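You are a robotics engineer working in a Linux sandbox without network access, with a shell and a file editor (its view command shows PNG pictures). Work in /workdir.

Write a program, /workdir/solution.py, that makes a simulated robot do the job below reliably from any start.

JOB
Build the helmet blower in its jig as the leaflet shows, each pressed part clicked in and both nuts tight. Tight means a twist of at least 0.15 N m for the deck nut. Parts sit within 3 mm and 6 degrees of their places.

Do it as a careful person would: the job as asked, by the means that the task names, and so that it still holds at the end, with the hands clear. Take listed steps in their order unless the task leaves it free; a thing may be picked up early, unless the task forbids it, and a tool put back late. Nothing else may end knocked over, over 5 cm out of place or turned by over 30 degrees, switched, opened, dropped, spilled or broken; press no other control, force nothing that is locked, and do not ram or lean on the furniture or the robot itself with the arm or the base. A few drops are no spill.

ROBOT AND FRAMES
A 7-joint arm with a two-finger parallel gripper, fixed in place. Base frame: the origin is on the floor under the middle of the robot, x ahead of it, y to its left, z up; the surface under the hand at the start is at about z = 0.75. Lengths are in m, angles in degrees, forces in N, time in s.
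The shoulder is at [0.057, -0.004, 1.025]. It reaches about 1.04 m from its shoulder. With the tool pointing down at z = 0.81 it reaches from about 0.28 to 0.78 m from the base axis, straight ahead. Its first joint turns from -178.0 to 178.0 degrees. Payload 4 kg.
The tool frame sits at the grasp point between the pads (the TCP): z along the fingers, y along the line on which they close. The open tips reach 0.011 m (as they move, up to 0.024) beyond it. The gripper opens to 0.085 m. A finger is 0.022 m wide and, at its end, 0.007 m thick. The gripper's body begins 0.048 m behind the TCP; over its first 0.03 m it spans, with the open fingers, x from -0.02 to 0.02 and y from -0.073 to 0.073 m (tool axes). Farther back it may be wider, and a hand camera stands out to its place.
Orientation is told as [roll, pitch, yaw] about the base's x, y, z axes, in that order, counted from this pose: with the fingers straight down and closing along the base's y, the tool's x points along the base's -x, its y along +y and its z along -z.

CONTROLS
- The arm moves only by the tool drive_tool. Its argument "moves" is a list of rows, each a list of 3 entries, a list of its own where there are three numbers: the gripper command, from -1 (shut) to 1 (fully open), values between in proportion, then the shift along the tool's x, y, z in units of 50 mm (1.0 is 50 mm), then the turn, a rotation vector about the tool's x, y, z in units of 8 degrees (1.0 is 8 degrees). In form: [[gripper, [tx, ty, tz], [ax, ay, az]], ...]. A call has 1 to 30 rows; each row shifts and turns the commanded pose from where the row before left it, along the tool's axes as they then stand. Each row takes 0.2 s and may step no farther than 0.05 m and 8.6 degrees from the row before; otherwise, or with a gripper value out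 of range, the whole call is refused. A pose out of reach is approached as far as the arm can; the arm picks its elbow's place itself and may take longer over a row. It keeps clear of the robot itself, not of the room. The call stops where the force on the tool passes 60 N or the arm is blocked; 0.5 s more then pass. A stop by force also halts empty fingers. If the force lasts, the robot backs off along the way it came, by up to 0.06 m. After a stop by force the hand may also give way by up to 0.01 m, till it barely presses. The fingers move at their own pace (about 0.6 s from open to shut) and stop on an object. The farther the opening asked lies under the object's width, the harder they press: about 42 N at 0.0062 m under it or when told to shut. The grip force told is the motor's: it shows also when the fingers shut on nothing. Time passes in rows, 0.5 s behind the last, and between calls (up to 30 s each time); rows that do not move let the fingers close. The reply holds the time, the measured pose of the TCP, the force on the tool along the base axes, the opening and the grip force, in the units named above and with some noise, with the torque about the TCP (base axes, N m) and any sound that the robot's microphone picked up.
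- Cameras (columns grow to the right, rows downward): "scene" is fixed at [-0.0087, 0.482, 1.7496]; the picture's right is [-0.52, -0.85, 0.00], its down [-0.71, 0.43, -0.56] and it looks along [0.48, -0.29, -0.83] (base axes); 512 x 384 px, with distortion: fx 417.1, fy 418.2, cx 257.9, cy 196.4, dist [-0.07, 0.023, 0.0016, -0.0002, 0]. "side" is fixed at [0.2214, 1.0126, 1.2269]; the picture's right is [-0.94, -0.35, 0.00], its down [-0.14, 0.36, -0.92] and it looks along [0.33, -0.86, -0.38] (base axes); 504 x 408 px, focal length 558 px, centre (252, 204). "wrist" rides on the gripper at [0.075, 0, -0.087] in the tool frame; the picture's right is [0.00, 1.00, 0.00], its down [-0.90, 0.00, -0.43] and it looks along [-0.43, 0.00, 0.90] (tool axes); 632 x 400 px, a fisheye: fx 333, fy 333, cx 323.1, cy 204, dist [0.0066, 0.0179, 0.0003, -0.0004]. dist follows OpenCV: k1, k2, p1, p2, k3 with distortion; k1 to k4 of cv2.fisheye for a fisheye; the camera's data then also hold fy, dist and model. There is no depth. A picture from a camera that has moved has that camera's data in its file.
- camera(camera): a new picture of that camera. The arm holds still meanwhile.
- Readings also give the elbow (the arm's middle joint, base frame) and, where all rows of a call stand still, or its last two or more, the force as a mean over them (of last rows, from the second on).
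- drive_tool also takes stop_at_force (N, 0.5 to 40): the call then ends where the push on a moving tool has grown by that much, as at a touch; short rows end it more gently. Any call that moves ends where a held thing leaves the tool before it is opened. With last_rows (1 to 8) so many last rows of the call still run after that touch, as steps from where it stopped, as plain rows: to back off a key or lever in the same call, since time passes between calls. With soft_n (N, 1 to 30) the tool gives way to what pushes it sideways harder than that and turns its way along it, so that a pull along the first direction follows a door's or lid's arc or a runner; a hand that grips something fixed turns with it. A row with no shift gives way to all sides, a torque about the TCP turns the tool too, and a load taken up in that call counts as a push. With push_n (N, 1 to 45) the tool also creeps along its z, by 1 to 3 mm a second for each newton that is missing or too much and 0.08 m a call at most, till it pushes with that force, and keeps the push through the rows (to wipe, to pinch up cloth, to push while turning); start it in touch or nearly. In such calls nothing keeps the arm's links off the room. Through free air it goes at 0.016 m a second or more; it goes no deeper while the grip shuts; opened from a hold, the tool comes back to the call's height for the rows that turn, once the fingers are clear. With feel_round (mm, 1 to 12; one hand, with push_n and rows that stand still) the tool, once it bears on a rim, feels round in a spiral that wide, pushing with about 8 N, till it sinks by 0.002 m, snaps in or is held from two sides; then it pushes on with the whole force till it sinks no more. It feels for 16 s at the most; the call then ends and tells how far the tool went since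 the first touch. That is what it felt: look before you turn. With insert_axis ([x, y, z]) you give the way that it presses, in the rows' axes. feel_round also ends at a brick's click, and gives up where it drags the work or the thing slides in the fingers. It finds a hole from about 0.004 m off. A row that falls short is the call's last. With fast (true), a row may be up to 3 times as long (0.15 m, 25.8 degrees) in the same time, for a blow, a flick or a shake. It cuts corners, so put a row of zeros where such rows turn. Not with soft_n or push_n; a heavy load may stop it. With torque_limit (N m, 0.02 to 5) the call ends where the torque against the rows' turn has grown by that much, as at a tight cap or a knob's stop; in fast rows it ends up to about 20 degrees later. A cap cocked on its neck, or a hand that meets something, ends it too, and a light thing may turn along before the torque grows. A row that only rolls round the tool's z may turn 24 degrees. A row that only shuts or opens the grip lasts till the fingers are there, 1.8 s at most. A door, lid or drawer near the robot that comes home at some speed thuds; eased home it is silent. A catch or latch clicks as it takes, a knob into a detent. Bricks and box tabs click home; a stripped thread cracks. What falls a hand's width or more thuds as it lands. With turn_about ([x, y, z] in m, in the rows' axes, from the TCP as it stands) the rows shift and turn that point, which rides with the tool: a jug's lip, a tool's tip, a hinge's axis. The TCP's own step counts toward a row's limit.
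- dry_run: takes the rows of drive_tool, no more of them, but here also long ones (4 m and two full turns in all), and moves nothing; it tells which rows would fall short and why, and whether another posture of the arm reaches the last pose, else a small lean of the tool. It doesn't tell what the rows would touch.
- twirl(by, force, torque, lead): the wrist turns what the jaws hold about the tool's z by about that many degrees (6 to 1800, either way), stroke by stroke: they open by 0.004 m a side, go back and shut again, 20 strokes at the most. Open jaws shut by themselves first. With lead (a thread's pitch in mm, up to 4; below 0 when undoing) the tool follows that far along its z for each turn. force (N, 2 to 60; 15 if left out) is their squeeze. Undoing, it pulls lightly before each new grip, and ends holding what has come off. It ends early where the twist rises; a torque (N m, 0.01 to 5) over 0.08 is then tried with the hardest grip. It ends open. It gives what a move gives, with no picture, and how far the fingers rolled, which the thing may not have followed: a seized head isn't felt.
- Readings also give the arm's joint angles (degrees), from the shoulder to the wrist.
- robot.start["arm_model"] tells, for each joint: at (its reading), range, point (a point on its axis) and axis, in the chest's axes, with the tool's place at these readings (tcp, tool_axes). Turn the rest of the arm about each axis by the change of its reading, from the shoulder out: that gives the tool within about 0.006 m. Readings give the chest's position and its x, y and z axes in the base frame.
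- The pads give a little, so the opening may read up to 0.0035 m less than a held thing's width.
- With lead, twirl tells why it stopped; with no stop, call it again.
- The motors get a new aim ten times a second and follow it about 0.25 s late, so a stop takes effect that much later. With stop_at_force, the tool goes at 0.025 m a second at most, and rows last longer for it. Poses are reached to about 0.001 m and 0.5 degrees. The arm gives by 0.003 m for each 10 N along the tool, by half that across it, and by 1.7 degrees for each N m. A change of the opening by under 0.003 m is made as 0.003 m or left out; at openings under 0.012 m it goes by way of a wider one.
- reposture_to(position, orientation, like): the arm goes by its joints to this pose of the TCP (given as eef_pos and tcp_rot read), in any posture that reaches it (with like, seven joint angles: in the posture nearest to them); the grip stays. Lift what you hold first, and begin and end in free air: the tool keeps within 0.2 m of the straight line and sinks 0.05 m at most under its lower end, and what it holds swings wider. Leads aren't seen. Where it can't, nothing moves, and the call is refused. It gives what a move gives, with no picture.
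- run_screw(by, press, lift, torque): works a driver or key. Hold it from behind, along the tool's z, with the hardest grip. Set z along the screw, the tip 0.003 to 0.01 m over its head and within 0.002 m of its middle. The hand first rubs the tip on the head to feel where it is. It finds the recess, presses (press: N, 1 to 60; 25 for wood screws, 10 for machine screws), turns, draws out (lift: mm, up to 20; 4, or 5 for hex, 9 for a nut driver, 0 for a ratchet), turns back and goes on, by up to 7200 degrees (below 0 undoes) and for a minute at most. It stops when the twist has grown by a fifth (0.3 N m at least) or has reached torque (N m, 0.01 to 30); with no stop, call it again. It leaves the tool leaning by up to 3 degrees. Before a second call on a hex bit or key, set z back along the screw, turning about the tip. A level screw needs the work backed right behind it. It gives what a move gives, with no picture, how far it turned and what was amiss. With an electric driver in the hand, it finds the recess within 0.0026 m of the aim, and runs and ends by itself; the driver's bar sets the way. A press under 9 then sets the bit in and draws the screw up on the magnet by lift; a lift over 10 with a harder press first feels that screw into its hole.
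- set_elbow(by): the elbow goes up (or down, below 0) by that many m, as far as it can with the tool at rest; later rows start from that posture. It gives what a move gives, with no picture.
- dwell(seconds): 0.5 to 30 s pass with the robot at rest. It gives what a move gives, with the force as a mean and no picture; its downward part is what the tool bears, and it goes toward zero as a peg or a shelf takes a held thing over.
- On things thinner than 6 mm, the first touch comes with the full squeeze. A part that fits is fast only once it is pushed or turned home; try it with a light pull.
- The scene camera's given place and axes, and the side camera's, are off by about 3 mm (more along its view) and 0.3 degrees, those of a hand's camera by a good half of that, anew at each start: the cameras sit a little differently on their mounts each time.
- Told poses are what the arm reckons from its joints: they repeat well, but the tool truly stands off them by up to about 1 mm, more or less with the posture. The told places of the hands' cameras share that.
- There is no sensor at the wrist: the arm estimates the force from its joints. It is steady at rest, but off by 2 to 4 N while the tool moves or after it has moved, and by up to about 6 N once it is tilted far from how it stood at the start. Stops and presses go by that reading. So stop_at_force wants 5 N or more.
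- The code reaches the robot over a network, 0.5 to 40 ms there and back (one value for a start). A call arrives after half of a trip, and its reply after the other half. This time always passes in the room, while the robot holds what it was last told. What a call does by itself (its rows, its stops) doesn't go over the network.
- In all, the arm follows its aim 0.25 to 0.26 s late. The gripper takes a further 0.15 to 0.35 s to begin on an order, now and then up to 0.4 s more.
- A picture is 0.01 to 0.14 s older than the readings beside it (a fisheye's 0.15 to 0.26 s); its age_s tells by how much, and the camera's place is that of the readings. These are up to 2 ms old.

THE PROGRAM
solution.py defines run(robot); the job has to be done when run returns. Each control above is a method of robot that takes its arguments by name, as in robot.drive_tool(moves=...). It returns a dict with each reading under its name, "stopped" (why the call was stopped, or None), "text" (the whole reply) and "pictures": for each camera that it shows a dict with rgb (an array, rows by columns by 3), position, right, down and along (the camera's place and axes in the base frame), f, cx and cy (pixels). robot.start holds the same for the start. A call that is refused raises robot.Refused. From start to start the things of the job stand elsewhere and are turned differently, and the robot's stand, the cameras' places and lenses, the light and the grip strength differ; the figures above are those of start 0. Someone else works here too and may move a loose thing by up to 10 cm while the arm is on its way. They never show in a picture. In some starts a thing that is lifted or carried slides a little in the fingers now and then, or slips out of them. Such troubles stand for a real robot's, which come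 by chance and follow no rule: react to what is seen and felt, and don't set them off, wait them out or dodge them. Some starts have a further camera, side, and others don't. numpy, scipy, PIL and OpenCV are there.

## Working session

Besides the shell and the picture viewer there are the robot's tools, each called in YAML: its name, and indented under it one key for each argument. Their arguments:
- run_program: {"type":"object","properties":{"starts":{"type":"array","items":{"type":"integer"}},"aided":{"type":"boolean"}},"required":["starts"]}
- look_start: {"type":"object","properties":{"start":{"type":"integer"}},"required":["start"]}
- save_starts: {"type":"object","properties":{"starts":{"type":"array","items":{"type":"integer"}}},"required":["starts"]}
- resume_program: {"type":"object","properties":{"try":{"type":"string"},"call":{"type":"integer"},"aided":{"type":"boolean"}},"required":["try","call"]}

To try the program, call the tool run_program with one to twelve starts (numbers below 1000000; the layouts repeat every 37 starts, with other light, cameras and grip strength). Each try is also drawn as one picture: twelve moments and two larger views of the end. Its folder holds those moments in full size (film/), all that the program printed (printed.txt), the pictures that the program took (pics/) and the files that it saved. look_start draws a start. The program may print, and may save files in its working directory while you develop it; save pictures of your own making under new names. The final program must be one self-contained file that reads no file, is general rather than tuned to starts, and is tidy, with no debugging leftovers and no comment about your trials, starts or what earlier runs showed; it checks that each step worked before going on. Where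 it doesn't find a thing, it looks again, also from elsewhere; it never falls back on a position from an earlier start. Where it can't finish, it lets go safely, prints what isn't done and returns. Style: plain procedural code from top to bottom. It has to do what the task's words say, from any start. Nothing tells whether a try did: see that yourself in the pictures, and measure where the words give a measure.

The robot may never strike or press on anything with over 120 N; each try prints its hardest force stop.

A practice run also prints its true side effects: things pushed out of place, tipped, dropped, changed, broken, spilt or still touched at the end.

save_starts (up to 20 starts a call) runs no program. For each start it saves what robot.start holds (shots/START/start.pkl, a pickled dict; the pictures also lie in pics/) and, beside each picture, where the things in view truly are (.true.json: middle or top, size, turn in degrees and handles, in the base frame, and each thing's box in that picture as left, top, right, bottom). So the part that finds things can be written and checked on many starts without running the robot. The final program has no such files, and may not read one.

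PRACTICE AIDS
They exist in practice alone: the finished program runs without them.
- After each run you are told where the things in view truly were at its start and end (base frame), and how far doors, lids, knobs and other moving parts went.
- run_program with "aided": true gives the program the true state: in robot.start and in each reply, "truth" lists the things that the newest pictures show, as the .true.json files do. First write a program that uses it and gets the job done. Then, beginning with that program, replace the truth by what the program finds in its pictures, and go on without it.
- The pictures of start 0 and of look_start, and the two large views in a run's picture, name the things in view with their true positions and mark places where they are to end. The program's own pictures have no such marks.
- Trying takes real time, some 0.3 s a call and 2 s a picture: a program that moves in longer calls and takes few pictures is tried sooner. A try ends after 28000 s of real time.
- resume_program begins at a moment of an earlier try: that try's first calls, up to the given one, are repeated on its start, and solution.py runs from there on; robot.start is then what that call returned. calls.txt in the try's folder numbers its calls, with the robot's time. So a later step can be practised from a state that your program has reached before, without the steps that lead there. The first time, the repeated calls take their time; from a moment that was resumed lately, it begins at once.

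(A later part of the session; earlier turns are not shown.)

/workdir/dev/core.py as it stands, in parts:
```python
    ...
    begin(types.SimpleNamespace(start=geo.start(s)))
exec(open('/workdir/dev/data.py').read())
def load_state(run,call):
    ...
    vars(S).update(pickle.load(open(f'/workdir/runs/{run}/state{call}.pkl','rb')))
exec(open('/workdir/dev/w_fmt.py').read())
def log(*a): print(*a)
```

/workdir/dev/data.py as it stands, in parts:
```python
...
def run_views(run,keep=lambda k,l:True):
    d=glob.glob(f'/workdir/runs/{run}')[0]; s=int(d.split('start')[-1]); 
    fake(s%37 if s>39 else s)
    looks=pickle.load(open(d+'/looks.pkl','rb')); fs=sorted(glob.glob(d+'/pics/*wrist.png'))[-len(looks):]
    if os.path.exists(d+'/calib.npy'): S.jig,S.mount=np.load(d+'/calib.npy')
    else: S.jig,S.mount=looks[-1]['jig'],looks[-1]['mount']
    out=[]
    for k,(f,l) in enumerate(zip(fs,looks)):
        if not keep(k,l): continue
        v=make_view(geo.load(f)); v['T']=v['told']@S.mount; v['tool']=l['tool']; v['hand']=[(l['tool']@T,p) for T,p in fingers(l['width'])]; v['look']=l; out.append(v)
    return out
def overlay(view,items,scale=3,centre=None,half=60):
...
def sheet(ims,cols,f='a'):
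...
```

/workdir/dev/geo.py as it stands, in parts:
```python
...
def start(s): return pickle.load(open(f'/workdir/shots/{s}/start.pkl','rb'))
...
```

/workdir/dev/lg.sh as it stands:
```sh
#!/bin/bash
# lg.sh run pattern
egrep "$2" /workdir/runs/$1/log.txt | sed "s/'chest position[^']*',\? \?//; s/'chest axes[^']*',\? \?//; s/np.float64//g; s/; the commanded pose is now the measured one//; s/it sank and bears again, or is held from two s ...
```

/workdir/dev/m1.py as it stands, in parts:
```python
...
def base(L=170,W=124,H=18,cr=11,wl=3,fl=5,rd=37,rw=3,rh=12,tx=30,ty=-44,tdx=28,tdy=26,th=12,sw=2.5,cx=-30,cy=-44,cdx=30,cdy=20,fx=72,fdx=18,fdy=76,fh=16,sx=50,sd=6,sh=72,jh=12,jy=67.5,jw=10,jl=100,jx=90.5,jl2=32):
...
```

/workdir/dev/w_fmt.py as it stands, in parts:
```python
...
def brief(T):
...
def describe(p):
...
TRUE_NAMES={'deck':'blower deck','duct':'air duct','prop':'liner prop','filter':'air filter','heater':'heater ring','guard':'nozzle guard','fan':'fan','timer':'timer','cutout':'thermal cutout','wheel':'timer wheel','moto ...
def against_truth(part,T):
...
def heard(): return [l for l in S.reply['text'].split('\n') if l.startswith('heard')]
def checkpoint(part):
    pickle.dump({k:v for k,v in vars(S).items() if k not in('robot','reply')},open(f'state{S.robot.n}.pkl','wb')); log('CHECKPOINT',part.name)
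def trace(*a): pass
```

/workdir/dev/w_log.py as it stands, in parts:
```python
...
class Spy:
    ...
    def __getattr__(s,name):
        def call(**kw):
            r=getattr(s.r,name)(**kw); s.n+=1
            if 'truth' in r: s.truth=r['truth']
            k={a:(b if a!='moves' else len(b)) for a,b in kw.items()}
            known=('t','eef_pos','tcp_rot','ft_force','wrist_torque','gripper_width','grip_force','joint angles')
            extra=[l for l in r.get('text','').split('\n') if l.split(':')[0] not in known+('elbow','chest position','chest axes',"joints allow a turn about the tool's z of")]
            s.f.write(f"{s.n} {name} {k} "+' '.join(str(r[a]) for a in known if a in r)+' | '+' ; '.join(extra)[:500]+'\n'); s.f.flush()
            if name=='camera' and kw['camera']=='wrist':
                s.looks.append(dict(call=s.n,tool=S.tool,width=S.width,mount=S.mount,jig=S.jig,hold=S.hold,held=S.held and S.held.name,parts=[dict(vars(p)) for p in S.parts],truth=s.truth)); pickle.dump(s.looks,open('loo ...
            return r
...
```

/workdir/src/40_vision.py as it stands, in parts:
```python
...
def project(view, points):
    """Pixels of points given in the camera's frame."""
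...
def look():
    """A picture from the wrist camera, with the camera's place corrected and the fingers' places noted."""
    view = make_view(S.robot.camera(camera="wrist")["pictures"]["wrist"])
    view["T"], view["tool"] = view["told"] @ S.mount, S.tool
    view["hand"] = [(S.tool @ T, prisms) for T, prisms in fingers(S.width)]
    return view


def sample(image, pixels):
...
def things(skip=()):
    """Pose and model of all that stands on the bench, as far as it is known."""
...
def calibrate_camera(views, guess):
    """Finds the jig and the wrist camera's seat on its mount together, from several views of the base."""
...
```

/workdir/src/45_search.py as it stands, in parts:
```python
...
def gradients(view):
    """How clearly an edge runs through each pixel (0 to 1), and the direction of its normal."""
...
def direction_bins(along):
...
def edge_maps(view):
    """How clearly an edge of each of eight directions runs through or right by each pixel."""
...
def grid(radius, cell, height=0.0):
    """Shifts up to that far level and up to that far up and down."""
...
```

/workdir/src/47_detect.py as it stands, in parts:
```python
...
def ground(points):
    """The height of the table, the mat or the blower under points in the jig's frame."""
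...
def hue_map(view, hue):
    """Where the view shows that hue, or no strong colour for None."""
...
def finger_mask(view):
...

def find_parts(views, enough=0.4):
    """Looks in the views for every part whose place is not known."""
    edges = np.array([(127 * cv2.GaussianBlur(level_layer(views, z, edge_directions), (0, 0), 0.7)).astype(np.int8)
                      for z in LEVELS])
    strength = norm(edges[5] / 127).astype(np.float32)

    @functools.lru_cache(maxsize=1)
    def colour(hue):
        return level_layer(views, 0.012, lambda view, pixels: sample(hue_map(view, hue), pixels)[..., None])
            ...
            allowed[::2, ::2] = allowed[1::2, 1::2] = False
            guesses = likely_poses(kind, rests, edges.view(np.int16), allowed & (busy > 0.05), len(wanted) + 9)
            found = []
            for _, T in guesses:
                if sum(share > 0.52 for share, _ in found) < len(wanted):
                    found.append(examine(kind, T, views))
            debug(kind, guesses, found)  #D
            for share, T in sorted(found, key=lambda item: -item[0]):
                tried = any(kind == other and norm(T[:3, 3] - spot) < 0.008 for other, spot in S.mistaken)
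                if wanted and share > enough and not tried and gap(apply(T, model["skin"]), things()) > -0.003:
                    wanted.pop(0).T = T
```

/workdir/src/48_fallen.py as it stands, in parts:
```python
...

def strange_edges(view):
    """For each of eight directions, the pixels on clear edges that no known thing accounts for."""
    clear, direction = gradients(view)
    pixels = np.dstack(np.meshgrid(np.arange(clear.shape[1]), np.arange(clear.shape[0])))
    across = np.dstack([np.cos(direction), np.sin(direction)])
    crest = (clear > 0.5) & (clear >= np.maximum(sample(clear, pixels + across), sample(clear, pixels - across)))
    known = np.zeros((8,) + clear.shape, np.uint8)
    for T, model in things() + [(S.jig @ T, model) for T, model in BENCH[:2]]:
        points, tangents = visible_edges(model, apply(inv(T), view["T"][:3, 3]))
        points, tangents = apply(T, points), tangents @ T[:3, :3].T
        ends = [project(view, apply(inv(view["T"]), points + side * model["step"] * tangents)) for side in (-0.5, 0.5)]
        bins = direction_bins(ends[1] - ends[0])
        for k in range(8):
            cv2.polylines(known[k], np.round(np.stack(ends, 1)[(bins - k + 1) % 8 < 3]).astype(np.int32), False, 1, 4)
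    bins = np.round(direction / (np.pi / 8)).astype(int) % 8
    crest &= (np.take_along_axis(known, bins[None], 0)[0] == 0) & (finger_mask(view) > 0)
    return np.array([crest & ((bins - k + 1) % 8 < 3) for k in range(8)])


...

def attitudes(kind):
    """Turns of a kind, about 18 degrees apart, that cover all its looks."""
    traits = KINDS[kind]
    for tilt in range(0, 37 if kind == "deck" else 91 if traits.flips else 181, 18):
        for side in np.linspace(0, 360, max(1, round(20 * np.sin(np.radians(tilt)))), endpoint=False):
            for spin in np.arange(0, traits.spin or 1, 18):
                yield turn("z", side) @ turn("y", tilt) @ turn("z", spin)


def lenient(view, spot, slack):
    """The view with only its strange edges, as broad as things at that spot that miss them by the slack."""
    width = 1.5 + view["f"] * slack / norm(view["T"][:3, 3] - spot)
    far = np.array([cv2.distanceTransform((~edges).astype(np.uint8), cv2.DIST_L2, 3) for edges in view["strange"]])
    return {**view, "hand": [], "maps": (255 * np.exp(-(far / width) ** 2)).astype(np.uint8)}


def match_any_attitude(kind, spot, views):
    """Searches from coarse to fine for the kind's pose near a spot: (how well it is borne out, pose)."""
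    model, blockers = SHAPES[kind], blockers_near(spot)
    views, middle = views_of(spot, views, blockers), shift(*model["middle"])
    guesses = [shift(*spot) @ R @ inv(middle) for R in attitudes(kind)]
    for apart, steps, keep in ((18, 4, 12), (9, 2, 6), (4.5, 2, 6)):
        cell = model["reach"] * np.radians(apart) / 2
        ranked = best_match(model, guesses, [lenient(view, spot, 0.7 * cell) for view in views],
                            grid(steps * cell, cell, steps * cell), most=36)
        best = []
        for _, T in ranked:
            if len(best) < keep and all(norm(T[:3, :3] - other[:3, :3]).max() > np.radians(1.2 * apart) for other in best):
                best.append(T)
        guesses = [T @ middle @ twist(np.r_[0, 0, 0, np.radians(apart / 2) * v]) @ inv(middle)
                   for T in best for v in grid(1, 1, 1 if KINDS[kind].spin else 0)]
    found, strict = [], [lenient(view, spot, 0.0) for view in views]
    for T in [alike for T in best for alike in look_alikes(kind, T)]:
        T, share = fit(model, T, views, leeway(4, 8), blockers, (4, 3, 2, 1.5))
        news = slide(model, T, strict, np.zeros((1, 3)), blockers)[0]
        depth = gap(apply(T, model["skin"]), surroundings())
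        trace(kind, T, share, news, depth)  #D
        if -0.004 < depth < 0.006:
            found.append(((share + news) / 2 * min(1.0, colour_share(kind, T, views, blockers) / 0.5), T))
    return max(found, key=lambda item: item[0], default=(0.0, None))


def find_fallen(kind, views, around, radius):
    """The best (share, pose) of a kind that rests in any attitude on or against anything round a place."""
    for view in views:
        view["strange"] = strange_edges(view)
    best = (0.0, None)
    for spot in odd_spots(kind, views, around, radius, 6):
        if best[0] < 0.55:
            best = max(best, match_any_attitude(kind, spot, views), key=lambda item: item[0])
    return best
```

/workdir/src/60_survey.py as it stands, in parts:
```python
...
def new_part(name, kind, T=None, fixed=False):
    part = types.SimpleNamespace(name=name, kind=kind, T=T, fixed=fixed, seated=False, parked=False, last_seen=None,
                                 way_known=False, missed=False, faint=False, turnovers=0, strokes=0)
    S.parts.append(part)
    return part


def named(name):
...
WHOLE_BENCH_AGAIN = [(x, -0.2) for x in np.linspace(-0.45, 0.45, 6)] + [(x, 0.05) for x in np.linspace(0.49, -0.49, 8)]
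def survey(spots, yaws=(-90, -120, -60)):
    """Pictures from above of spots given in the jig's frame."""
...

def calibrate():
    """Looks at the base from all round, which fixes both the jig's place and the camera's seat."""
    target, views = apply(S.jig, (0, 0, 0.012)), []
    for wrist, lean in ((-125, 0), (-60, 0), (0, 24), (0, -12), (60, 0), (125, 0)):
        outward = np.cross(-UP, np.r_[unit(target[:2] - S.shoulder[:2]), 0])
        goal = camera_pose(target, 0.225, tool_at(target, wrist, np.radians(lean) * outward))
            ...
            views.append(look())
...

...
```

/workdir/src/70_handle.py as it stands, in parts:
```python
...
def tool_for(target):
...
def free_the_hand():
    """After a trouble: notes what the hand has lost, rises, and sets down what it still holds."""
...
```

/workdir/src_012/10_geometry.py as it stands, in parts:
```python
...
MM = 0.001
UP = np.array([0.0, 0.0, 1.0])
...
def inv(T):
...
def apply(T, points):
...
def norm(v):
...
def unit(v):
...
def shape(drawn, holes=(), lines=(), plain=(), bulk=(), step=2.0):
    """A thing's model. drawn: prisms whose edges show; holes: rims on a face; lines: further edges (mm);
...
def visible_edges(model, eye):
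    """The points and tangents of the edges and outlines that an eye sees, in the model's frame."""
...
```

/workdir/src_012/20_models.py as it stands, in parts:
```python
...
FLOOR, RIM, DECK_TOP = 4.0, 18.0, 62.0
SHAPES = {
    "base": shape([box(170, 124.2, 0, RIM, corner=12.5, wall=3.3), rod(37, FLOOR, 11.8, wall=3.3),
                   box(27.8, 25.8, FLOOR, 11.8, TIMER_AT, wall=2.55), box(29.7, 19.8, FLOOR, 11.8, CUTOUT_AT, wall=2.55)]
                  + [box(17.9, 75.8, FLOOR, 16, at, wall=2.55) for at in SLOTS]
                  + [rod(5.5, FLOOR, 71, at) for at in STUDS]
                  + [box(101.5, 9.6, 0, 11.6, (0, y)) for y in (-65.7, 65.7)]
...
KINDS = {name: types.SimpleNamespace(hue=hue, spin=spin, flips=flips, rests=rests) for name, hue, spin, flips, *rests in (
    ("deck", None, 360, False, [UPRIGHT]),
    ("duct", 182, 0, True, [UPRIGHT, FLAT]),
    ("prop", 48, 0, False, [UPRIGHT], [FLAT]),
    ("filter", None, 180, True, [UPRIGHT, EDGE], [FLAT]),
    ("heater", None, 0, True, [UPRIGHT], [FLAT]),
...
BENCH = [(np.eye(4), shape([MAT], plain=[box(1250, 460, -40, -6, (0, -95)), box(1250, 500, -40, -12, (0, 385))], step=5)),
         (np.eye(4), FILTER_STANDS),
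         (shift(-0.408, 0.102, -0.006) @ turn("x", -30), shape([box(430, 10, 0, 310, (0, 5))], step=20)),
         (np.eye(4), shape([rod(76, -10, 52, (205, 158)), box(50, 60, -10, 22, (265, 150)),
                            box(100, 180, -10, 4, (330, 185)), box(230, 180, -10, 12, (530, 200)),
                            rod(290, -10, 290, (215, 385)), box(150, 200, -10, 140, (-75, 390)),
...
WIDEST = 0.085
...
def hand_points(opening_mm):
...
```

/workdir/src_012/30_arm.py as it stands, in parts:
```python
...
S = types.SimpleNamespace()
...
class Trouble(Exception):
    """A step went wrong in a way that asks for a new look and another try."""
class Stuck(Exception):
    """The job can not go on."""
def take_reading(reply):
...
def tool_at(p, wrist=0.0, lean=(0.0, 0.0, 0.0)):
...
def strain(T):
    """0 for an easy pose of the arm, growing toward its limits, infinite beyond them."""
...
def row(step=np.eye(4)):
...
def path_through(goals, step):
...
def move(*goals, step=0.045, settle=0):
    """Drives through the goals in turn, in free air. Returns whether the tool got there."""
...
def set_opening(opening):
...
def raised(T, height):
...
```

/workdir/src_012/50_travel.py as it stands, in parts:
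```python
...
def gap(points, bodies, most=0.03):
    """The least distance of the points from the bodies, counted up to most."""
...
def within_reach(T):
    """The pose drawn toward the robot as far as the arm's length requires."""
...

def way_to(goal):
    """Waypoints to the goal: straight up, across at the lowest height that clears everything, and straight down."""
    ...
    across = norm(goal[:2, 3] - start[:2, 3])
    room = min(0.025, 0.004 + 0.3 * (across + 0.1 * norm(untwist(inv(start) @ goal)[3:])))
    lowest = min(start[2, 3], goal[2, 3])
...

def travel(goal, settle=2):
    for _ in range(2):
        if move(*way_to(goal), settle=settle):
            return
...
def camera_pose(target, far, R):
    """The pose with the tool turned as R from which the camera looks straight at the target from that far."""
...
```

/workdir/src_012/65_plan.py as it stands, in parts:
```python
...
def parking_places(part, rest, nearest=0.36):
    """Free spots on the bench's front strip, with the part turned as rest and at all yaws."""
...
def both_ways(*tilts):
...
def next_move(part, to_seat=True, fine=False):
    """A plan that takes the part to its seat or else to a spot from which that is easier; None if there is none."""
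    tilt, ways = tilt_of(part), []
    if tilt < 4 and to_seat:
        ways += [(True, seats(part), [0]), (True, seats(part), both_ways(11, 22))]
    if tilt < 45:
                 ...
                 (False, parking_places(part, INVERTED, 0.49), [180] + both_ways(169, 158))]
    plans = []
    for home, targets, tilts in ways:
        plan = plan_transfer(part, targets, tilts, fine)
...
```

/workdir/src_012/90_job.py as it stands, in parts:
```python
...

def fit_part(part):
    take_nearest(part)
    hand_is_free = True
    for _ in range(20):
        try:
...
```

View /workdir/tmp/a.png

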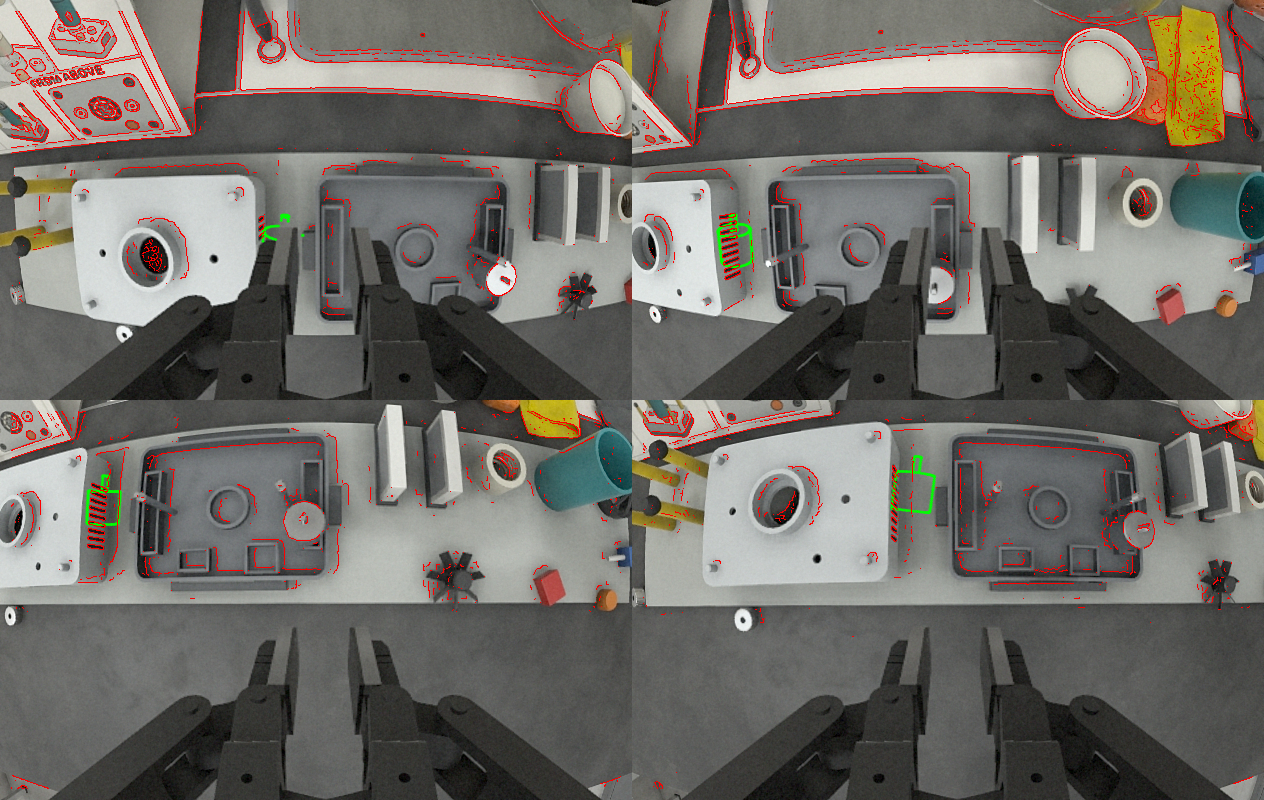

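```bash
cd /workdir && python3 - <<'E'
def sub(p,a,b):
    s=open(p).read(); assert a in s,(p,a); open(p,'w').write(s.replace(a,b))
p='src/48_fallen.py'
s=open(p).read()
i,j=s.index('def strange_edges'),s.index('def attitudes')
s=s[:i]+'''def modelled_edges(view):
    """For each of eight directions, where the view should show edges of the things whose places are known."""
    maps, back = np.zeros((8,) + view["image"].shape[:2], np.uint8), inv(view["T"])
    for T, model in things() + [(S.jig @ T, model) for T, model in BENCH[:2]]:
        points, tangents = visible_edges(model, apply(inv(T), view["T"][:3, 3]))
        ends = project(view, apply(back @ T, points[:, None] + tangents[:, None] * [[-0.5], [0.5]] * model["step"]))
        bins = direction_bins(ends[:, 1] - ends[:, 0])
        for k in range(8):
            cv2.polylines(maps[k], np.round(ends[(bins - k + 1) % 8 < 3]).astype(np.int32), False, 255, 3)
    return maps


def new_edges(view, before):
    """For each of eight directions, the edges that neither a known thing nor an earlier view from there accounts for."""
    clear, direction = gradients(view)
    pixels = np.dstack(np.meshgrid(np.arange(clear.shape[1]), np.arange(clear.shape[0])))
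    across = np.dstack([np.cos(direction), np.sin(direction)])
    crest = (clear > 0.4) & (clear >= np.maximum(sample(clear, pixels + across), sample(clear, pixels - across)))
    ahead = apply(view["T"], grid(0.2, 0.1) + (0, 0, 0.25))
    now, then = (project(each, apply(inv(each["T"]), ahead)) for each in (view, before))
    warp = np.linalg.lstsq(np.c_[then, np.ones(len(then))], now, rcond=None)[0].T
    old = np.array([cv2.warpAffine(edges, warp, clear.shape[::-1]) for edges in edge_maps(before)])
    bins = np.round(direction / (np.pi / 8)).astype(int) % 8
    crest &= np.take_along_axis(np.maximum(old, modelled_edges(view)), bins[None], 0)[0] < 110 * clear
    return np.array([crest & (finger_mask(view) > 0) & ((bins - k + 1) % 8 < 3) for k in range(8)])


def odd_spots(kind, views, number):
    """The spots over the bench at which the views show most new edges, and the kind's colour; best first."""
    reach, hue = SHAPES[kind]["reach"], KINDS[kind].hue
    spots = grid(0.62, 0.006, 0.066) + (0, 0, 0.066)
    spots = apply(S.jig, spots[(np.abs(spots[:, 1] + 0.05) < 0.28) & (spots[:, 2] > ground(spots))])
    total, count = np.zeros(len(spots)), np.zeros(len(spots))
    for view in views:
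        size = 0.45 * reach * view["f"] / 0.28
        busy = cv2.GaussianBlur(view["new"].any(0).astype(np.float32), (0, 0), size)
        if hue is not None:
            busy = busy * np.sqrt(cv2.GaussianBlur(hue_map(view, hue), (0, 0), size))
        near = np.flatnonzero(unit(view["T"][:3, 3] - spots)[:, 2] > 0.6)
        u, v = np.clip(project(view, apply(inv(view["T"]), spots[near])), 0, np.array(busy.shape[::-1]) - 1).astype(int).T
        seen = finger_mask(view)[v, u]
        total[near] += seen * np.sqrt(busy[v, u])
        count[near] += seen
    score, bodies, out = total / (count + 1) * (count > 1), things(), []
    while len(out) < number and score.max() > 0:
        spot = spots[score.argmax()]
        clear = gap(spot[None], bodies) > 0
        score[norm((spots - spot) * [1, 1, 0.6]) < (reach if clear else 0.004)] = 0
        out += [spot] * int(clear)
    return out


'''+s[j:]
s=s.replace('''"""The view with only its strange edges''','''"""The view with only its new edges''').replace('view["strange"]])','view["new"]])')
i=s.index('def find_fallen')
s=s[:i]+'''def find_fallen(part, views, enough):
    """Looks for a part that has newly come to rest, in any attitude and on or against anything."""
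    best = (0.0, None)
    for spot in odd_spots(part.kind, views, 8):
        if best[0] < 0.5:
            best = max(best, match_any_attitude(part.kind, spot, views), key=lambda item: item[0])
    log("fallen", part.name, round(best[0], 2), best[1] is not None and (brief(best[1]), against_truth(part, best[1])))  #D
    if best[0] > enough:
        part.T = best[1]
'''
s=s.replace('''        if -0.004 < depth < 0.006:
''','''        if -0.004 < depth < 0.006 and not mistaken(kind, T):
''')
open(p,'w').write(s)
sub('src/47_detect.py','''                tried = any(kind == other and norm(T[:3, 3] - spot) < 0.008 for other, spot in S.mistaken)
                if wanted and share > enough and not tried and gap(''','''                if wanted and share > enough and not mistaken(kind, T) and gap(''')
sub('src/47_detect.py','''def find_parts(views, enough=0.4):''','''def mistaken(kind, T):
    """Whether something at that pose was taken for the kind before, and a closer look said no."""
    return any(kind == other and norm(apply(T, SHAPES[kind]["middle"]) - spot) < 0.005 for other, spot in S.mistaken)


def find_parts(views, enough=0.4):''')
sub('src/50_travel.py','def way_to(goal):','def way_to(goal, berth):')
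sub('src/50_travel.py','room = min(0.025,','room = berth + min(0.025,')
sub('src/50_travel.py','def travel(goal, settle=2):','def travel(goal, settle=2, berth=0.0):')
sub('src/50_travel.py','way_to(goal), settle','way_to(goal, berth), settle')
p='src/60_survey.py'; s=open(p).read()
s=s[:s.index('def calibrate():')]+'''def circle_round(height, far):
    """Pictures from all round of the spot that high over the jig's middle."""
    target, views = apply(S.jig, (0, 0, height)), []
    outward = np.cross(-UP, np.r_[unit(target[:2] - S.shoulder[:2]), 0])
    for wrist, lean in ((-125, 0), (-60, 0), (0, 24), (0, -12), (60, 0), (125, 0)):
        for more in (0, 8, 16):
            goal = camera_pose(target, far, tool_at(target, wrist, np.radians(lean + more) * outward))
            if np.isfinite(strain(goal)):
                travel(goal, settle=3)
                views.append(look())
                break
    return views


def remember_the_deck():
    """Replaces the earlier pictures of the jig, now that the deck is on."""
    set_opening(WIDEST)
    S.earlier = [view for view in S.earlier if norm(view["tool"][:2, 3] - S.jig[:2, 3]) > 0.12]
    S.earlier += circle_round(DECK_TOP * MM, 0.33)


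def revisit(earlier, berth):
    """New pictures from where these were taken, with the edges that are new in them."""
    views = []
    for before in sorted(earlier, key=lambda view: view["time"]):
        travel(before["tool"], berth=berth)
        views.append(look())
        views[-1]["new"] = new_edges(views[-1], before)
        log("revisit", before["time"])  #D
    return views


def search_for(part):
    """Looks for a part whose place is not known: round where it was last seen, then over the whole bench.
    The hand keeps so far from everything that the part could stand on top of it."""
    set_opening(WIDEST)
    berth, views = SHAPES[part.kind]["skin"][:, 2].max(), []
    earlier = [view for view in S.earlier if gap(apply(view["tool"], hand_points(84)), things(), berth) >= berth]
    earlier.sort(key=lambda view: norm(apply(view["T"], (0, 0, 0.25))[:2] - part.last_seen[:2]))
    for some, enough in ((earlier[:6], 0.4), (earlier[6:], 0.3)):
        views += revisit(some, berth)
        find_parts(views, 0.52)
        if part.T is None:
            find_fallen(part, views, enough)
        if part.T is not None:
            return
    find_parts(views + survey(WHOLE_BENCH_AGAIN, (-60, -120, -90)))
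    if part.T is None:
        raise Stuck("the " + part.name + " can not be found")
'''
s=s.replace("last_seen=None,","last_seen=np.zeros(3),")
open(p,'w').write(s)
sub('src/40_vision.py','''view["T"], view["tool"] = view["told"] @ S.mount, S.tool''','''view["T"], view["tool"], view["time"] = view["told"] @ S.mount, S.tool, S.reply["t"]''')
sub('src/90_job.py','''    calibrate()
    base.T = S.jig
    for view in views:
        view["T"] = view["told"] @ S.mount
''','''    close = circle_round(0.012, 0.225)
    base.T = S.jig = calibrate_camera(close, S.jig)
    S.earlier = views + close
    for view in views:
        view["T"] = view["told"] @ S.mount
''')
sub('src/90_job.py','''            fit_part(part)
''','''            fit_part(part)
            if part.kind == "deck":
                remember_the_deck()
''')
sub('src/65_plan.py','''    if tilt < 4 and to_seat:
''','''    on_the_bench = apply(inv(S.jig) @ part.T, SHAPES[part.kind]["skin"])[:, 2].min() < 0.0015
    if tilt < 4 and on_the_bench and to_seat:
''')
sub('src/65_plan.py','''    plans = []
    for home''','''    if fine:
        ways += [(False, parking_places(part, rest), both_ways(*range(0, 181, 15))) for rest in sum(KINDS[part.kind].rests, [])]
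    plans = []
    for home''')
sub('dev/w_fmt.py',"if k not in('robot','reply')}","if k not in('robot','reply','earlier')}")
sub('dev/w_log.py',"dict(call=s.n,","dict(call=s.n,time=S.reply['t'],")
sub('dev/data.py',"v['look']=l;","v['look']=l; v['time']=l.get('time');")
E
cat > dev/w_goon.py <<'E'
# dev: go on after a stuck part
def build():
    for part in S.parts:
        if not part.fixed:
            checkpoint(part)
            try: fit_part(part)
            except Stuck as e:
                log('STUCK',e); builtins.print('STUCK',e)
                if part.name in ('deck',): raise
                free_the_hand()
            if part.kind=='deck': remember_the_deck()
builtins_print=print
def print(*a): log('PRINT',*a)
E
cat > dev/w_drop.py <<'E'
# dev: practises the recovery by opening the fingers on the way
_insert=insert; DROPPED=set(); BUDGET=2500
class Skip(Exception): pass
def insert(part):
    if part.name in DROPPED:
        if part.kind=='wheel' and not named('timer').fixed: put_back(); raise Skip()
        return _insert(part)
    DROPPED.add(part.name)
    path=path_through(way_to(raised(tool_for(S.plan.P),part.approach),0.0),0.045)[:22]
    far=np.array([norm(T[:2,3]-S.jig[:2,3]) for T in path]); moving=np.r_[False,np.abs(np.diff(far))>0.003]
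    c=np.flatnonzero((far<0.14)&(moving|(RNG.random()<0.25))) if RNG.random()<0.8 else np.arange(1,len(path))
    k=int(RNG.choice(c)) if len(c) else len(path)-1
    path=(path+[path[-1]]*6)[:k+3]; path+=[path[-1]]*3
    rows=[row(inv(a)@b) for a,b in zip([S.aim]+path,path)]
    for r in rows[max(0,k-1):]: r[0]=min(1.0,r[0]+0.4)
    r=take_reading(S.robot.drive_tool(moves=rows)); S.aim=S.tool
    log('DROP',part.name,'at',brief(path[k]),'end',brief(S.tool),r['stopped'],heard())
    move(within_reach(raised(S.aim,0.03)))
    S.grip_width=1.0
    raise Trouble('dropped on purpose')
def put_back():
    free_the_hand()
def screw_down(part): pass
def build():
    global RNG
    seed=int(abs(S.robot.start['eef_pos'][0])*1e4+abs(S.robot.start['eef_pos'][1])*1e4); RNG=np.random.default_rng(seed)
    late=STAGE(seed); log('STAGE',late)
    names=['deck','right nut','timer wheel','heater ring','left nut','duct','guard','prop 1','prop 2'] if late else ['motor','fan','right filter','timer','cutout','left filter','deck']
    for name in names:
        if time.time()-T0>BUDGET: break
        part=named(name); checkpoint(part)
        if name=='deck' and late and RNG.random()<0.6: DROPPED.add(name)
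        try: fit_part(part)
        except Skip: pass
        except Stuck as e:
            log('STUCK',e)
            if name=='deck': return
            free_the_hand()
        if name=='deck' and late: remember_the_deck()
    raise Stuck('end of practice')
def STAGE(seed): return seed%2==1
def print(*a): log('PRINT',*a)
E
python3 dev/build.py w_fmt.py w_log.py w_drop.py
cat > dev/t8.py <<'E'
# t8.py run part call0 call1 : general finder offline, revisits between those calls
exec(open('/workdir/dev/core.py').read())
import re
run,name,c0,c1=sys.argv[1],sys.argv[2],int(sys.argv[3]),int(sys.argv[4])
pairs={int(m[1]):float(m[2]) for m in re.finditer(r'\[(\d+) [^\]]*\] revisit ([0-9.]+)',open(f'/workdir/runs/{run}/log.txt').read()) if c0<=int(m[1])<=c1}
A=run_views(run,lambda k,l:l['call'] in pairs or l['time'] in pairs.values()); V=[v for v in A if v['look']['call'] in pairs]; l=V[0]['look']
S.parts=[types.SimpleNamespace(**p) for p in l['parts']]; part=named(name); part.T=None
for v in V: v['new']=new_edges(v,next(b for b in A if b['time']==pairs[v['look']['call']]))
S.robot.truth=sum(((lambda t:t['things'] if isinstance(t,dict) else t)(v['look']['truth']) for v in V),[])
print('true',{(tuple((apply(inv(S.jig),t['centre'])*1e3).round().tolist()),t.get('tilt')) for t in S.robot.truth if t['name']==TRUE_NAMES[part.kind]})
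TR=[]
def trace(kind,T,share,news,depth): TR.append((share+news,f"{brief(T)} {share:.2f} {news:.2f} {depth*1e3:.1f} {against_truth(part,T)[:22]}"))
_m=match_any_attitude
def match_any_attitude(kind,spot,views):
    t=time.time(); TR.clear(); r=_m(kind,spot,views); print('spot',(apply(inv(S.jig),spot)*1e3).round(),round(r[0],2),round(time.time()-t,1),'s',*[x[1] for x in sorted(TR)[::-1][:int(os.environ.get('N',1))]],sep=' '); return r
t=time.time(); find_fallen(part,V,0.0); print(round(time.time()-t,1),'s')
T=part.T; ims=[]; c=min((t['centre'] for t in S.robot.truth if t['name']==TRUE_NAMES[part.kind]),key=lambda c:norm(c-part.last_seen))
half=int(25+1300*SHAPES[part.kind]['reach'])
for v in V[:6]:
    w=dict(v); w['rgb']=v['rgb'].copy(); w['rgb'][v['new'].any(0)]=(255,0,0)
    ims.append((cv2.resize(overlay(v,[(T,SHAPES[part.kind])] if T is not None else [],3,np.array(c),half),(220,220),interpolation=cv2.INTER_AREA),cv2.resize(overlay(w,[],3,np.array(c),half),(220,220),interpolation=cv2.INTER_AREA)))
sheet([a for a,b in ims]+[b for a,b in ims],len(ims))
E
cat > dev/t9.py <<'E'
# self-test: references = survey views, "now" = the same views with one part unknown and before blanked
exec(open('/workdir/dev/core.py').read())
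V=run_views('012_start51',lambda k,l:58<=l['call']<=64); l=V[0]['look']
S.parts=[types.SimpleNamespace(**p) for p in l['parts']]; part=named('motor'); S.robot.truth=V[-1]['look']['truth']
for v in V:
    b={k:x for k,x in v.items() if k!='maps'}; b['image']=v['image'].copy(); c=project(v,apply(inv(v['T'])@S.jig,(0.067,-0.021,0.035))).astype(int)
    cv2.circle(b['image'],tuple(map(int,c)),36,(150,150,150),-1); v['new']=new_edges(v,b)
t=time.time(); find_fallen(part,V,0.3); print(time.time()-t)
p=next_move(part) or next_move(part,fine=True); print(describe(p),time.time()-t)
t=time.time(); print(describe(next_move(part,fine=True)),time.time()-t)
E
timeout 280 python3 dev/t9.py
```

```text
2054 lines
fallen motor 0.53 ('(67.6,-19.9,15.7 yaw150.5 tilt1.7)', 'T(0.9,-0.3,-0.8 z[0.772, 0.814] tilt0 yaw-94.0)')
2.912618637084961
park c1.8 w30 tipz7.5 m5/5 lean2/0 wrist15/-6 to(-360.0,-170.0,-6.0 yaw-174.5 tilt0.0) 5.297506809234619
park c1.8 w30 tipz7.5 m5/5 lean2/0 wrist20/-6 to(-360.0,-170.0,-6.0 yaw-179.5 tilt0.0) 18.25632619857788
```

run_program:
  starts: [68,70,71,72,73,74,76,77,79,80,82,83]
  aided: true

```text
start 68: the simulator could not run this start; take another

start 70: the simulator could not run this start; take another

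start 71: the simulator could not run this start; take another

start 72: the simulator could not run this start; take another

start 73: the simulator could not run this start; take another

start 74: the simulator could not run this start; take another

start 76: the simulator could not run this start; take another

start 77: the program ran to its end; ended at 737 s after 308 calls; force stops 0; side effects: none; picture: runs/013_start77/film.png
truly, at the start (base frame, m): air filter middle [0.387, -0.479, 0.78], turned -135.0 degrees; air filter middle [0.355, -0.51, 0.78], turned -135.0 degrees; blower deck middle [0.541, -0.153, 0.785], turned -116.0 degrees; heater ring middle [0.313, -0.553, 0.771], turned -135.0 degrees; fan motor middle [0.323, -0.422, 0.777], turned -135.0 degrees; fan middle [0.272, -0.478, 0.767], turned -135.0 degrees; thermal cutout middle [0.198, -0.529, 0.763], turned 47.0 degrees; timer middle [0.166, -0.512, 0.763], turned 106.0 degrees; deck nut middle [0.768, -0.039, 0.76], turned 149.0 degrees; deck nut middle [0.812, -0.074, 0.756], turned -141.0 degrees; air duct middle [0.256, -0.609, 0.801], turned -135.0 degrees; nozzle guard middle [0.176, -0.706, 0.773], turned -33.0 degrees; timer wheel middle [0.108, -0.625, 0.763], turned -166.0 degrees; liner prop middle [0.697, -0.124, 0.798], turned -135.0 degrees; liner prop middle [0.732, -0.159, 0.798], turned -135.0 degrees; liner prop middle [0.735, -0.085, 0.798], turned -135.0 degrees
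truly, at the end (base frame, m): air filter middle [0.404, -0.404, 0.784], turned -135.0 degrees; air filter middle [0.355, -0.51, 0.78], turned -135.0 degrees; blower deck middle [0.541, -0.153, 0.785], turned -116.0 degrees; heater ring middle [0.313, -0.553, 0.771], turned -135.0 degrees; fan motor middle [0.454, -0.354, 0.781], turned -136.0 degrees; fan middle [0.386, -0.354, 0.778], turned -71.0 degrees; thermal cutout middle [0.198, -0.529, 0.763], turned 47.0 degrees; timer middle [0.166, -0.511, 0.763], turned 107.0 degrees; deck nut middle [0.768, -0.039, 0.76], turned 150.0 degrees; deck nut middle [0.812, -0.074, 0.756], turned -141.0 degrees; air duct middle [0.256, -0.609, 0.801], turned -135.0 degrees; nozzle guard middle [0.176, -0.707, 0.773], turned -33.0 degrees; timer wheel middle [0.108, -0.625, 0.763], turned -166.0 degrees; liner prop middle [0.697, -0.124, 0.798], turned -135.0 degrees; liner prop middle [0.732, -0.159, 0.798], turned -135.0 degrees; liner prop middle [0.735, -0.085, 0.798], turned -135.0 degrees

start 79: the simulator could not run this start; take another

start 80: the simulator could not run this start; take another

start 82: the simulator could not run this start; take another

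start 83: the simulator could not run this start; take another
```

```bash
cd /workdir; ls -d runs/013*; for d in runs/013*; do echo $d $(ls $d | wc -l) $(tail -1 $d/log.txt 2>/dev/null | cut -c1-150); done; free -m; df -h /workdir /tmp | cat; du -sh runs
```

```text
runs/013_start68
runs/013_start70
runs/013_start71
runs/013_start72
runs/013_start73
runs/013_start74
runs/013_start76
runs/013_start77
runs/013_start79
runs/013_start80
runs/013_start82
runs/013_start83
runs/013_start68 8 [257 593s 4447r] STUCK the fan can not be gripped where it is
runs/013_start70 8 [420 780s 4373r] plan right nut park c2.1 w22 tipz9.6 m5/5 lean15/15 wrist-2/-2 to(-355.8,-174.2,4.9 yaw135.0 tilt90.0)
runs/013_start71 10 [415 803s 1571r] TROUBLE the timer does not sit right None
runs/013_start72 12 [427 806s 4308r] revisit 18.4
runs/013_start73 11 [404 778s 4262r] fallen cutout 0.56 ('(-71.1,-51.9,21.4 yaw10.3 tilt100.0)', 'T(0.9,0.8,0.2 z[0.76, 0.791] tilt81 yaw-162.0)')
runs/013_start74 9 [247 591s 4434r] STUCK the timer wheel can not be gripped where it is
runs/013_start76 11 [322 650s 4401r] STUCK the left nut can not be gripped where it is
runs/013_start77 12 [308 737s 4364r] FINISHED ['fan', 'left filter', 'timer', 'cutout', 'deck', 'right nut', 'left nut', 'timer wheel', 'heater ring', 'duct', 'guard', 'p
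runs/013_start79 12 [369 739s 4370r] revisit 107.7
runs/013_start80 12 [395 727s 1486r] revisit 222.4
runs/013_start82 11 [336 701s 1726r] CHECKPOINT left nut
runs/013_start83 9 [420 778s 4258r] find wheel 0.62/0.56(112.3,-47.9,3.8 yaw-0.1 tilt1.7)
               total        used        free      shared  buff/cache   available
Mem:            3984         344        3652          13         217        3640
Swap:              0           0           0
Filesystem      Size  Used Avail Use% Mounted on
/dev/vda        252G  3.3G   78G   4% /
/dev/vda        252G  3.3G   78G   4% /
1.8G	runs
```

```bash
cd /workdir && dev/lg.sh 013_start77 "STAGE|DROP|fallen|TROUBLE|STUCK|plan|inspect|Error|line " 210 | tail -50
```

```text
[38 54s 182r] STAGE False
[43 84s 223r] inspect motor 0.42 (140.0,-45.3,0.0 yaw0.0 tilt0.0) moved [0.6 -0.7 0.2 -1.4 0.6 0.0] T(0.7,1.5,-0.2 z[0.756, 0.798] tilt0 yaw-135.0)
[43 84s 225r] plan motor HOME c1.2 w30 tipz11.5 m5/5 lean0/0 wrist-2/27
[50 100s 258r] DROP motor at (-0.1,0.2,104.1 yaw120.0 tilt180.0) end (-0.6,0.1,62.9 yaw120.0 tilt179.9) None []
[51 101s 259r] TROUBLE dropped on purpose None
[66 129s 340r] fallen motor 0.52 ('(-10.3,3.1,11.8 yaw135.0 tilt0.4)', 'T(0.3,1.5,-0.3 z[0.768, 0.81] tilt0 yaw-101.0)')
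[71 147s 372r] inspect motor 0.4 (-9.8,3.1,11.6 yaw135.0 tilt1.4) moved [-0.4 -0.3 -0.2 -0.8 1.2 -0.0] T(0.3,1.4,-0.5 z[0.768, 0.81] tilt0 yaw-101.0)
[71 147s 375r] plan motor park c1.6 w30 tipz7.5 m5/5 lean1/0 wrist56/8 to(-360.0,-170.0,-6.0 yaw130.0 tilt0.0)
[87 179s 434r] inspect motor 0.47 (-361.1,-169.8,-6.0 yaw130.0 tilt0.0) moved [0.9 0.7 -0.0 0.0 -0.0 0.0] T(-0.2,1.9,-0.1 z[0.75, 0.792] tilt0 yaw-110.0)
[87 179s 436r] plan motor HOME c1.2 w30 tipz11.5 m5/5 lean0/0 wrist8/27
[113 224s 517r] inspect fan 0.61 (215.0,-41.9,0.0 yaw0.2 tilt0.0) moved [0.5 -0.1 -0.2 0.7 -0.0 0.0] T(1.1,2.0,-0.2 z[0.756, 0.778] tilt0 yaw-135.0)
[113 224s 522r] plan fan HOME c2.6 w18 tipz13.8 m5/5 lean0/0 wrist6/-3
[120 238s 542r] DROP fan at (43.1,-8.6,148.3 yaw87.0 tilt180.0) end (-0.1,-0.5,124.1 yaw90.1 tilt179.8) None []
[121 240s 543r] TROUBLE dropped on purpose None
[136 265s 644r] fallen fan 0.48 ('(53.3,-42.6,26.8 yaw-166.4 tilt169.6)', 'T(-0.0,2.1,0.3 z[0.755, 0.79] tilt169 yaw-45.0)')
[141 305s 687r] inspect fan 0.39 (53.9,-42.9,26.9 yaw-166.5 tilt170.2) moved [-0.5 -0.4 0.0 -0.2 0.8 -0.1] T(-0.6,2.0,0.4 z[0.755, 0.79] tilt169 yaw-45.0)
[141 305s 838r] plan fan None
[146 344s 893r] inspect left filter 0.63 (135.2,40.2,0.8 yaw-0.1 tilt0.4) moved [2.4 -0.3 0.6 0.1 -2.6 0.0] T(0.6,1.6,0.7 z[0.756, 0.804] tilt0 yaw-135.0)
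[146 344s 897r] plan neighbour left filter park c1.3 w12 tipz18.0 m5/5 lean0/0 wrist10/2 to(420.0,-170.0,-6.0 yaw-45.0 tilt0.0)
[161 374s 958r] inspect fan 0.44 (53.7,-43.0,27.6 yaw-166.7 tilt170.4) moved [0.1 -0.1 -0.7 -0.2 0.0 0.3] T(-0.4,2.2,1.1 z[0.755, 0.79] tilt169 yaw-45.0)
[161 374s 1104r] plan fan None
[161 374s 1104r] STUCK the fan can not be gripped where it is
[168 415s 1144r] inspect right filter 0.59 (419.3,-170.0,-6.0 yaw-45.0 tilt0.0) moved [-0.5 -0.5 0.0 -0.0 -0.0 -0.0] T(1.1,1.0,-0.1 z[0.75, 0.798] tilt0 yaw180.0)
[168 415s 1144r] plan right filter HOME c1.0 w70 tipz32.0 m5/5 lean0/0 wrist-88/-85
[175 431s 1162r] DROP right filter at (109.5,-18.9,152.6 yaw-5.0 tilt179.9) end (70.1,0.1,114.7 yaw0.2 tilt179.7) None ['heard: thud']
[176 432s 1164r] TROUBLE dropped on purpose None
[196 470s 1221r] inspect right filter 0.59 (109.4,-19.9,0.0 yaw172.8 tilt0.0) moved [-0.2 -0.1 -0.1 0.1 -0.1 0.0] T(0.3,1.2,-0.1 z[0.756, 0.804] tilt0 yaw-142.0)
[196 470s 1222r] plan right filter HOME c1.0 w70 tipz32.0 m5/5 lean0/0 wrist-88/-85
[236 554s 1406r] TROUBLE the right filter does not sit right None
[243 566s 1424r] inspect right filter 0.3 (64.2,-0.2,4.0 yaw179.8 tilt0.0) moved [4.5 1.0 0.0 -0.1 -0.3 -0.6] T(4.2,5.2,-9.1 z[0.768, 0.817] tilt2 yaw-135.0)
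[243 566s 1426r] plan right filter park c1.7 w70 tipz32.0 m5/5 lean0/0 wrist-86/-5 to(240.0,-170.0,-6.0 yaw-125.0 tilt0.0)
[258 599s 1471r] inspect right filter 0.16 (245.0,-171.4,-6.0 yaw-125.4 tilt0.0) moved [-1.7 4.9 -0.0 0.0 -0.0 -0.4] T(-8.7,31.3,17.9 z[0.75, 0.762] tilt90 yaw100.0)
[276 666s 4266r] inspect right filter 0.77 (246.0,-163.3,-0.1 yaw54.7 tilt90.0) moved [0.8 -0.4 0.0 -0.1 -0.7 -0.4] T(0.3,1.4,-0.0 z[0.75, 0.762] tilt90 yaw100.0)
[276 666s 4269r] plan right filter park c3.7 w70 tipz26.7 m5/5 lean21/69 wrist-4/-28 to(420.0,-170.0,-6.0 yaw15.0 tilt0.0)
[291 707s 4319r] inspect right filter 0.66 (419.7,-170.4,-6.0 yaw15.2 tilt0.0) moved [-0.4 -0.3 -0.0 0.0 0.0 0.2] T(0.6,1.1,-0.1 z[0.75, 0.798] tilt0 yaw-120.0)
[291 707s 4320r] plan right filter HOME c0.9 w70 tipz32.0 m5/5 lean0/0 wrist-27/-85
[307 736s 4362r] STUCK end of practice
```

```bash
cd /workdir && for s in 68 70 71 72 73 74 76 79 80 82 83; do echo "== $s"; dev/lg.sh 013_start$s "DROP|fallen|TROUBLE the|STUCK|plan.*None|Error" 400 | sed -E 's/ [0-9]+s [0-9]+r\]/]/; s/ yaw[-0-9.]+//g; s/ tilt1(79|80)[.0-9]*//g; s/ end \(.*//; s/ z\[[^]]*\]//; s/\.[0-9]([,) ])/\1/g' | cut -c1-110; done
```

```text
== 68
[82] DROP motor at (112,-64,139)
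[98] fallen motor 0.32 ('(185,-159,1 tilt47)', 'T(24,1,6 tilt90)')
[176] DROP fan at (43,-8,148)
[197] plan fan None
[217] plan fan None
[237] plan fan None
[257] plan fan None
[257] STUCK the fan can not be gripped where it is
== 70
[51] DROP deck at (0,-0,150)
[67] fallen deck 0.58 ('(0,0,18 tilt0)', 'T(0,1,1 tilt0)')
[128] DROP right nut at (-350,-43,138)
== 71
[50] DROP motor at (34,-11,145)
[118] DROP fan at (129,-25,134)
[171] DROP right filter at (71,0,149)
[187] fallen right filter 0.71 ('(106,2,13 tilt90)', 'T(1,-0,0 tilt90)')
[283] DROP timer at (30,-44,118)
[299] fallen timer 0.65 ('(37,-16,15 tilt89)', 'T(1,-0,0 tilt90)')
[358] TROUBLE the timer does not sit right None
[373] TROUBLE the arm did not get where it was sent None
[379] TROUBLE the arm did not get where it was sent None
[415] TROUBLE the timer does not sit right None
== 72
[50] TROUBLE the arm did not get where it was sent stopped in row 22: the held thing left the tool
[92] DROP motor at (-0,-0,100)
[108] fallen motor 0.54 ('(-40,-39,11 tilt1)', 'T(-1,-0,-1 tilt0)')
[156] DROP fan at (42,-8,148)
[212] DROP right filter at (103,-15,151)
[228] fallen right filter 0.62 ('(124,-10,5 tilt63)', 'T(-2,-0,0 tilt63)')
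[307] DROP timer at (420,-231,133)
[372] DROP cutout at (51,-67,145)
[421] DROP left filter at (93,25,135)
== 73
[67] DROP motor at (40,-18,139)
[86] fallen motor 0.57 ('(-3,-38,34 tilt164)', 'T(0,-2,-13 tilt17)')
[119] fallen motor 0.51 ('(355,-186,8 tilt88)', 'T(2,1,0 tilt90)')
[171] DROP fan at (0,0,123)
[187] fallen fan 0.59 ('(0,0,36 tilt0)', 'T(0,0,0 tilt0)')
[242] DROP right filter at (87,-23,134)
[306] DROP timer at (103,-85,118)
[388] DROP cutout at (9,-44,151)
[404] fallen cutout 0.56 ('(-71,-51,21 tilt100)', 'T(0,0,0 tilt81)')
== 74
[86] DROP right nut at (52,0,138)
[102] fallen right nut 0 ('(337,167,11 tilt70)', 'T(131,-365,3)')
[122] fallen right nut 0 False
[150] STUCK the right nut can not be found
[165] DROP timer wheel at (72,-40,137)
[181] fallen timer wheel 0.53 ('(92,-33,15 tilt174)', 'T(0,3,-2 tilt86)')
[186] plan timer wheel None
[206] plan timer wheel None
[226] plan timer wheel None
[247] plan timer wheel None
[247] STUCK the timer wheel can not be gripped where it is
== 76
[88] DROP right nut at (52,-0,138)
[104] fallen right nut 0.04 ('(345,170,16 tilt66)', 'T(-168,-336,4 tilt90)')
[126] fallen right nut 0.03 ('(300,108,19 tilt73)', 'T(-177,-265,7 tilt90)')
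[154] STUCK the right nut can not be found
[170] DROP timer wheel at (74,-46,139 tilt169)
[199] TROUBLE the fingers did not close on the timer wheel as they should None
[247] DROP heater ring at (239,40,151)
[296] DROP left nut at (-127,3,150 tilt172)
[312] fallen left nut 0.77 ('(-125,6,-0 tilt2)', 'T(0,-0,-0 tilt0)')
[317] plan left nut None
[322] plan neighbour right nut None
[322] STUCK the left nut can not be gripped where it is
== 79
[84] DROP right nut at (-35,-8,138)
[147] DROP timer wheel at (108,-60,134 tilt169)
[163] fallen timer wheel 0.04 ('(266,121,33 tilt43)', 'T(670,-666,783 tilt85)')
[185] fallen timer wheel 0.14 ('(281,120,28 tilt53)', 'T(661,-677,778 tilt85)')
[213] STUCK the timer wheel can not be found
[227] DROP heater ring at (119,19,151)
[315] DROP left nut at (-129,-30,147)
[363] DROP duct at (-0,-1,171 tilt169)
== 80
[57] DROP deck at (-126,-31,177)
[73] fallen deck 0.63 ('(-128,-43,9 tilt8)', 'T(0,0,0 tilt9)')
[134] DROP right nut at (-84,-59,138)
[197] DROP timer wheel at (63,-67,132)
[242] DROP heater ring at (0,0,152)
[258] fallen heater ring 0.63 ('(29,3,78 tilt5)', 'T(1,0,-0 tilt6)')
[310] DROP left nut at (-106,7,138)
[379] DROP duct at (39,3,193 tilt169)
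== 82
[84] DROP right nut at (-25,-23,134 tilt170)
[100] fallen right nut 0 ('(-48,-29,60 tilt4)', 'T(-1,0,-1 tilt0)')
[152] DROP timer wheel at (414,-22,108)
[212] DROP heater ring at (80,12,152)
[228] fallen heater ring 0.25 ('(123,25,49 tilt81)', 'T(9,-4,25 tilt64)')
[250] fallen heater ring 0.32 ('(114,-8,38 tilt95)', 'T(-3,3,11 tilt64)')
[268] fallen heater ring 0.31 ('(126,16,36 tilt68)', 'T(0,-1,15 tilt64)')
[291] fallen heater ring 0.32 ('(124,13,22 tilt71)', 'T(0,2,1 tilt64)')
== 83
[89] DROP right nut at (-49,-58,132)
[390] STUCK the right nut could not be fitted
[404] DROP timer wheel at (30,-44,137)
```

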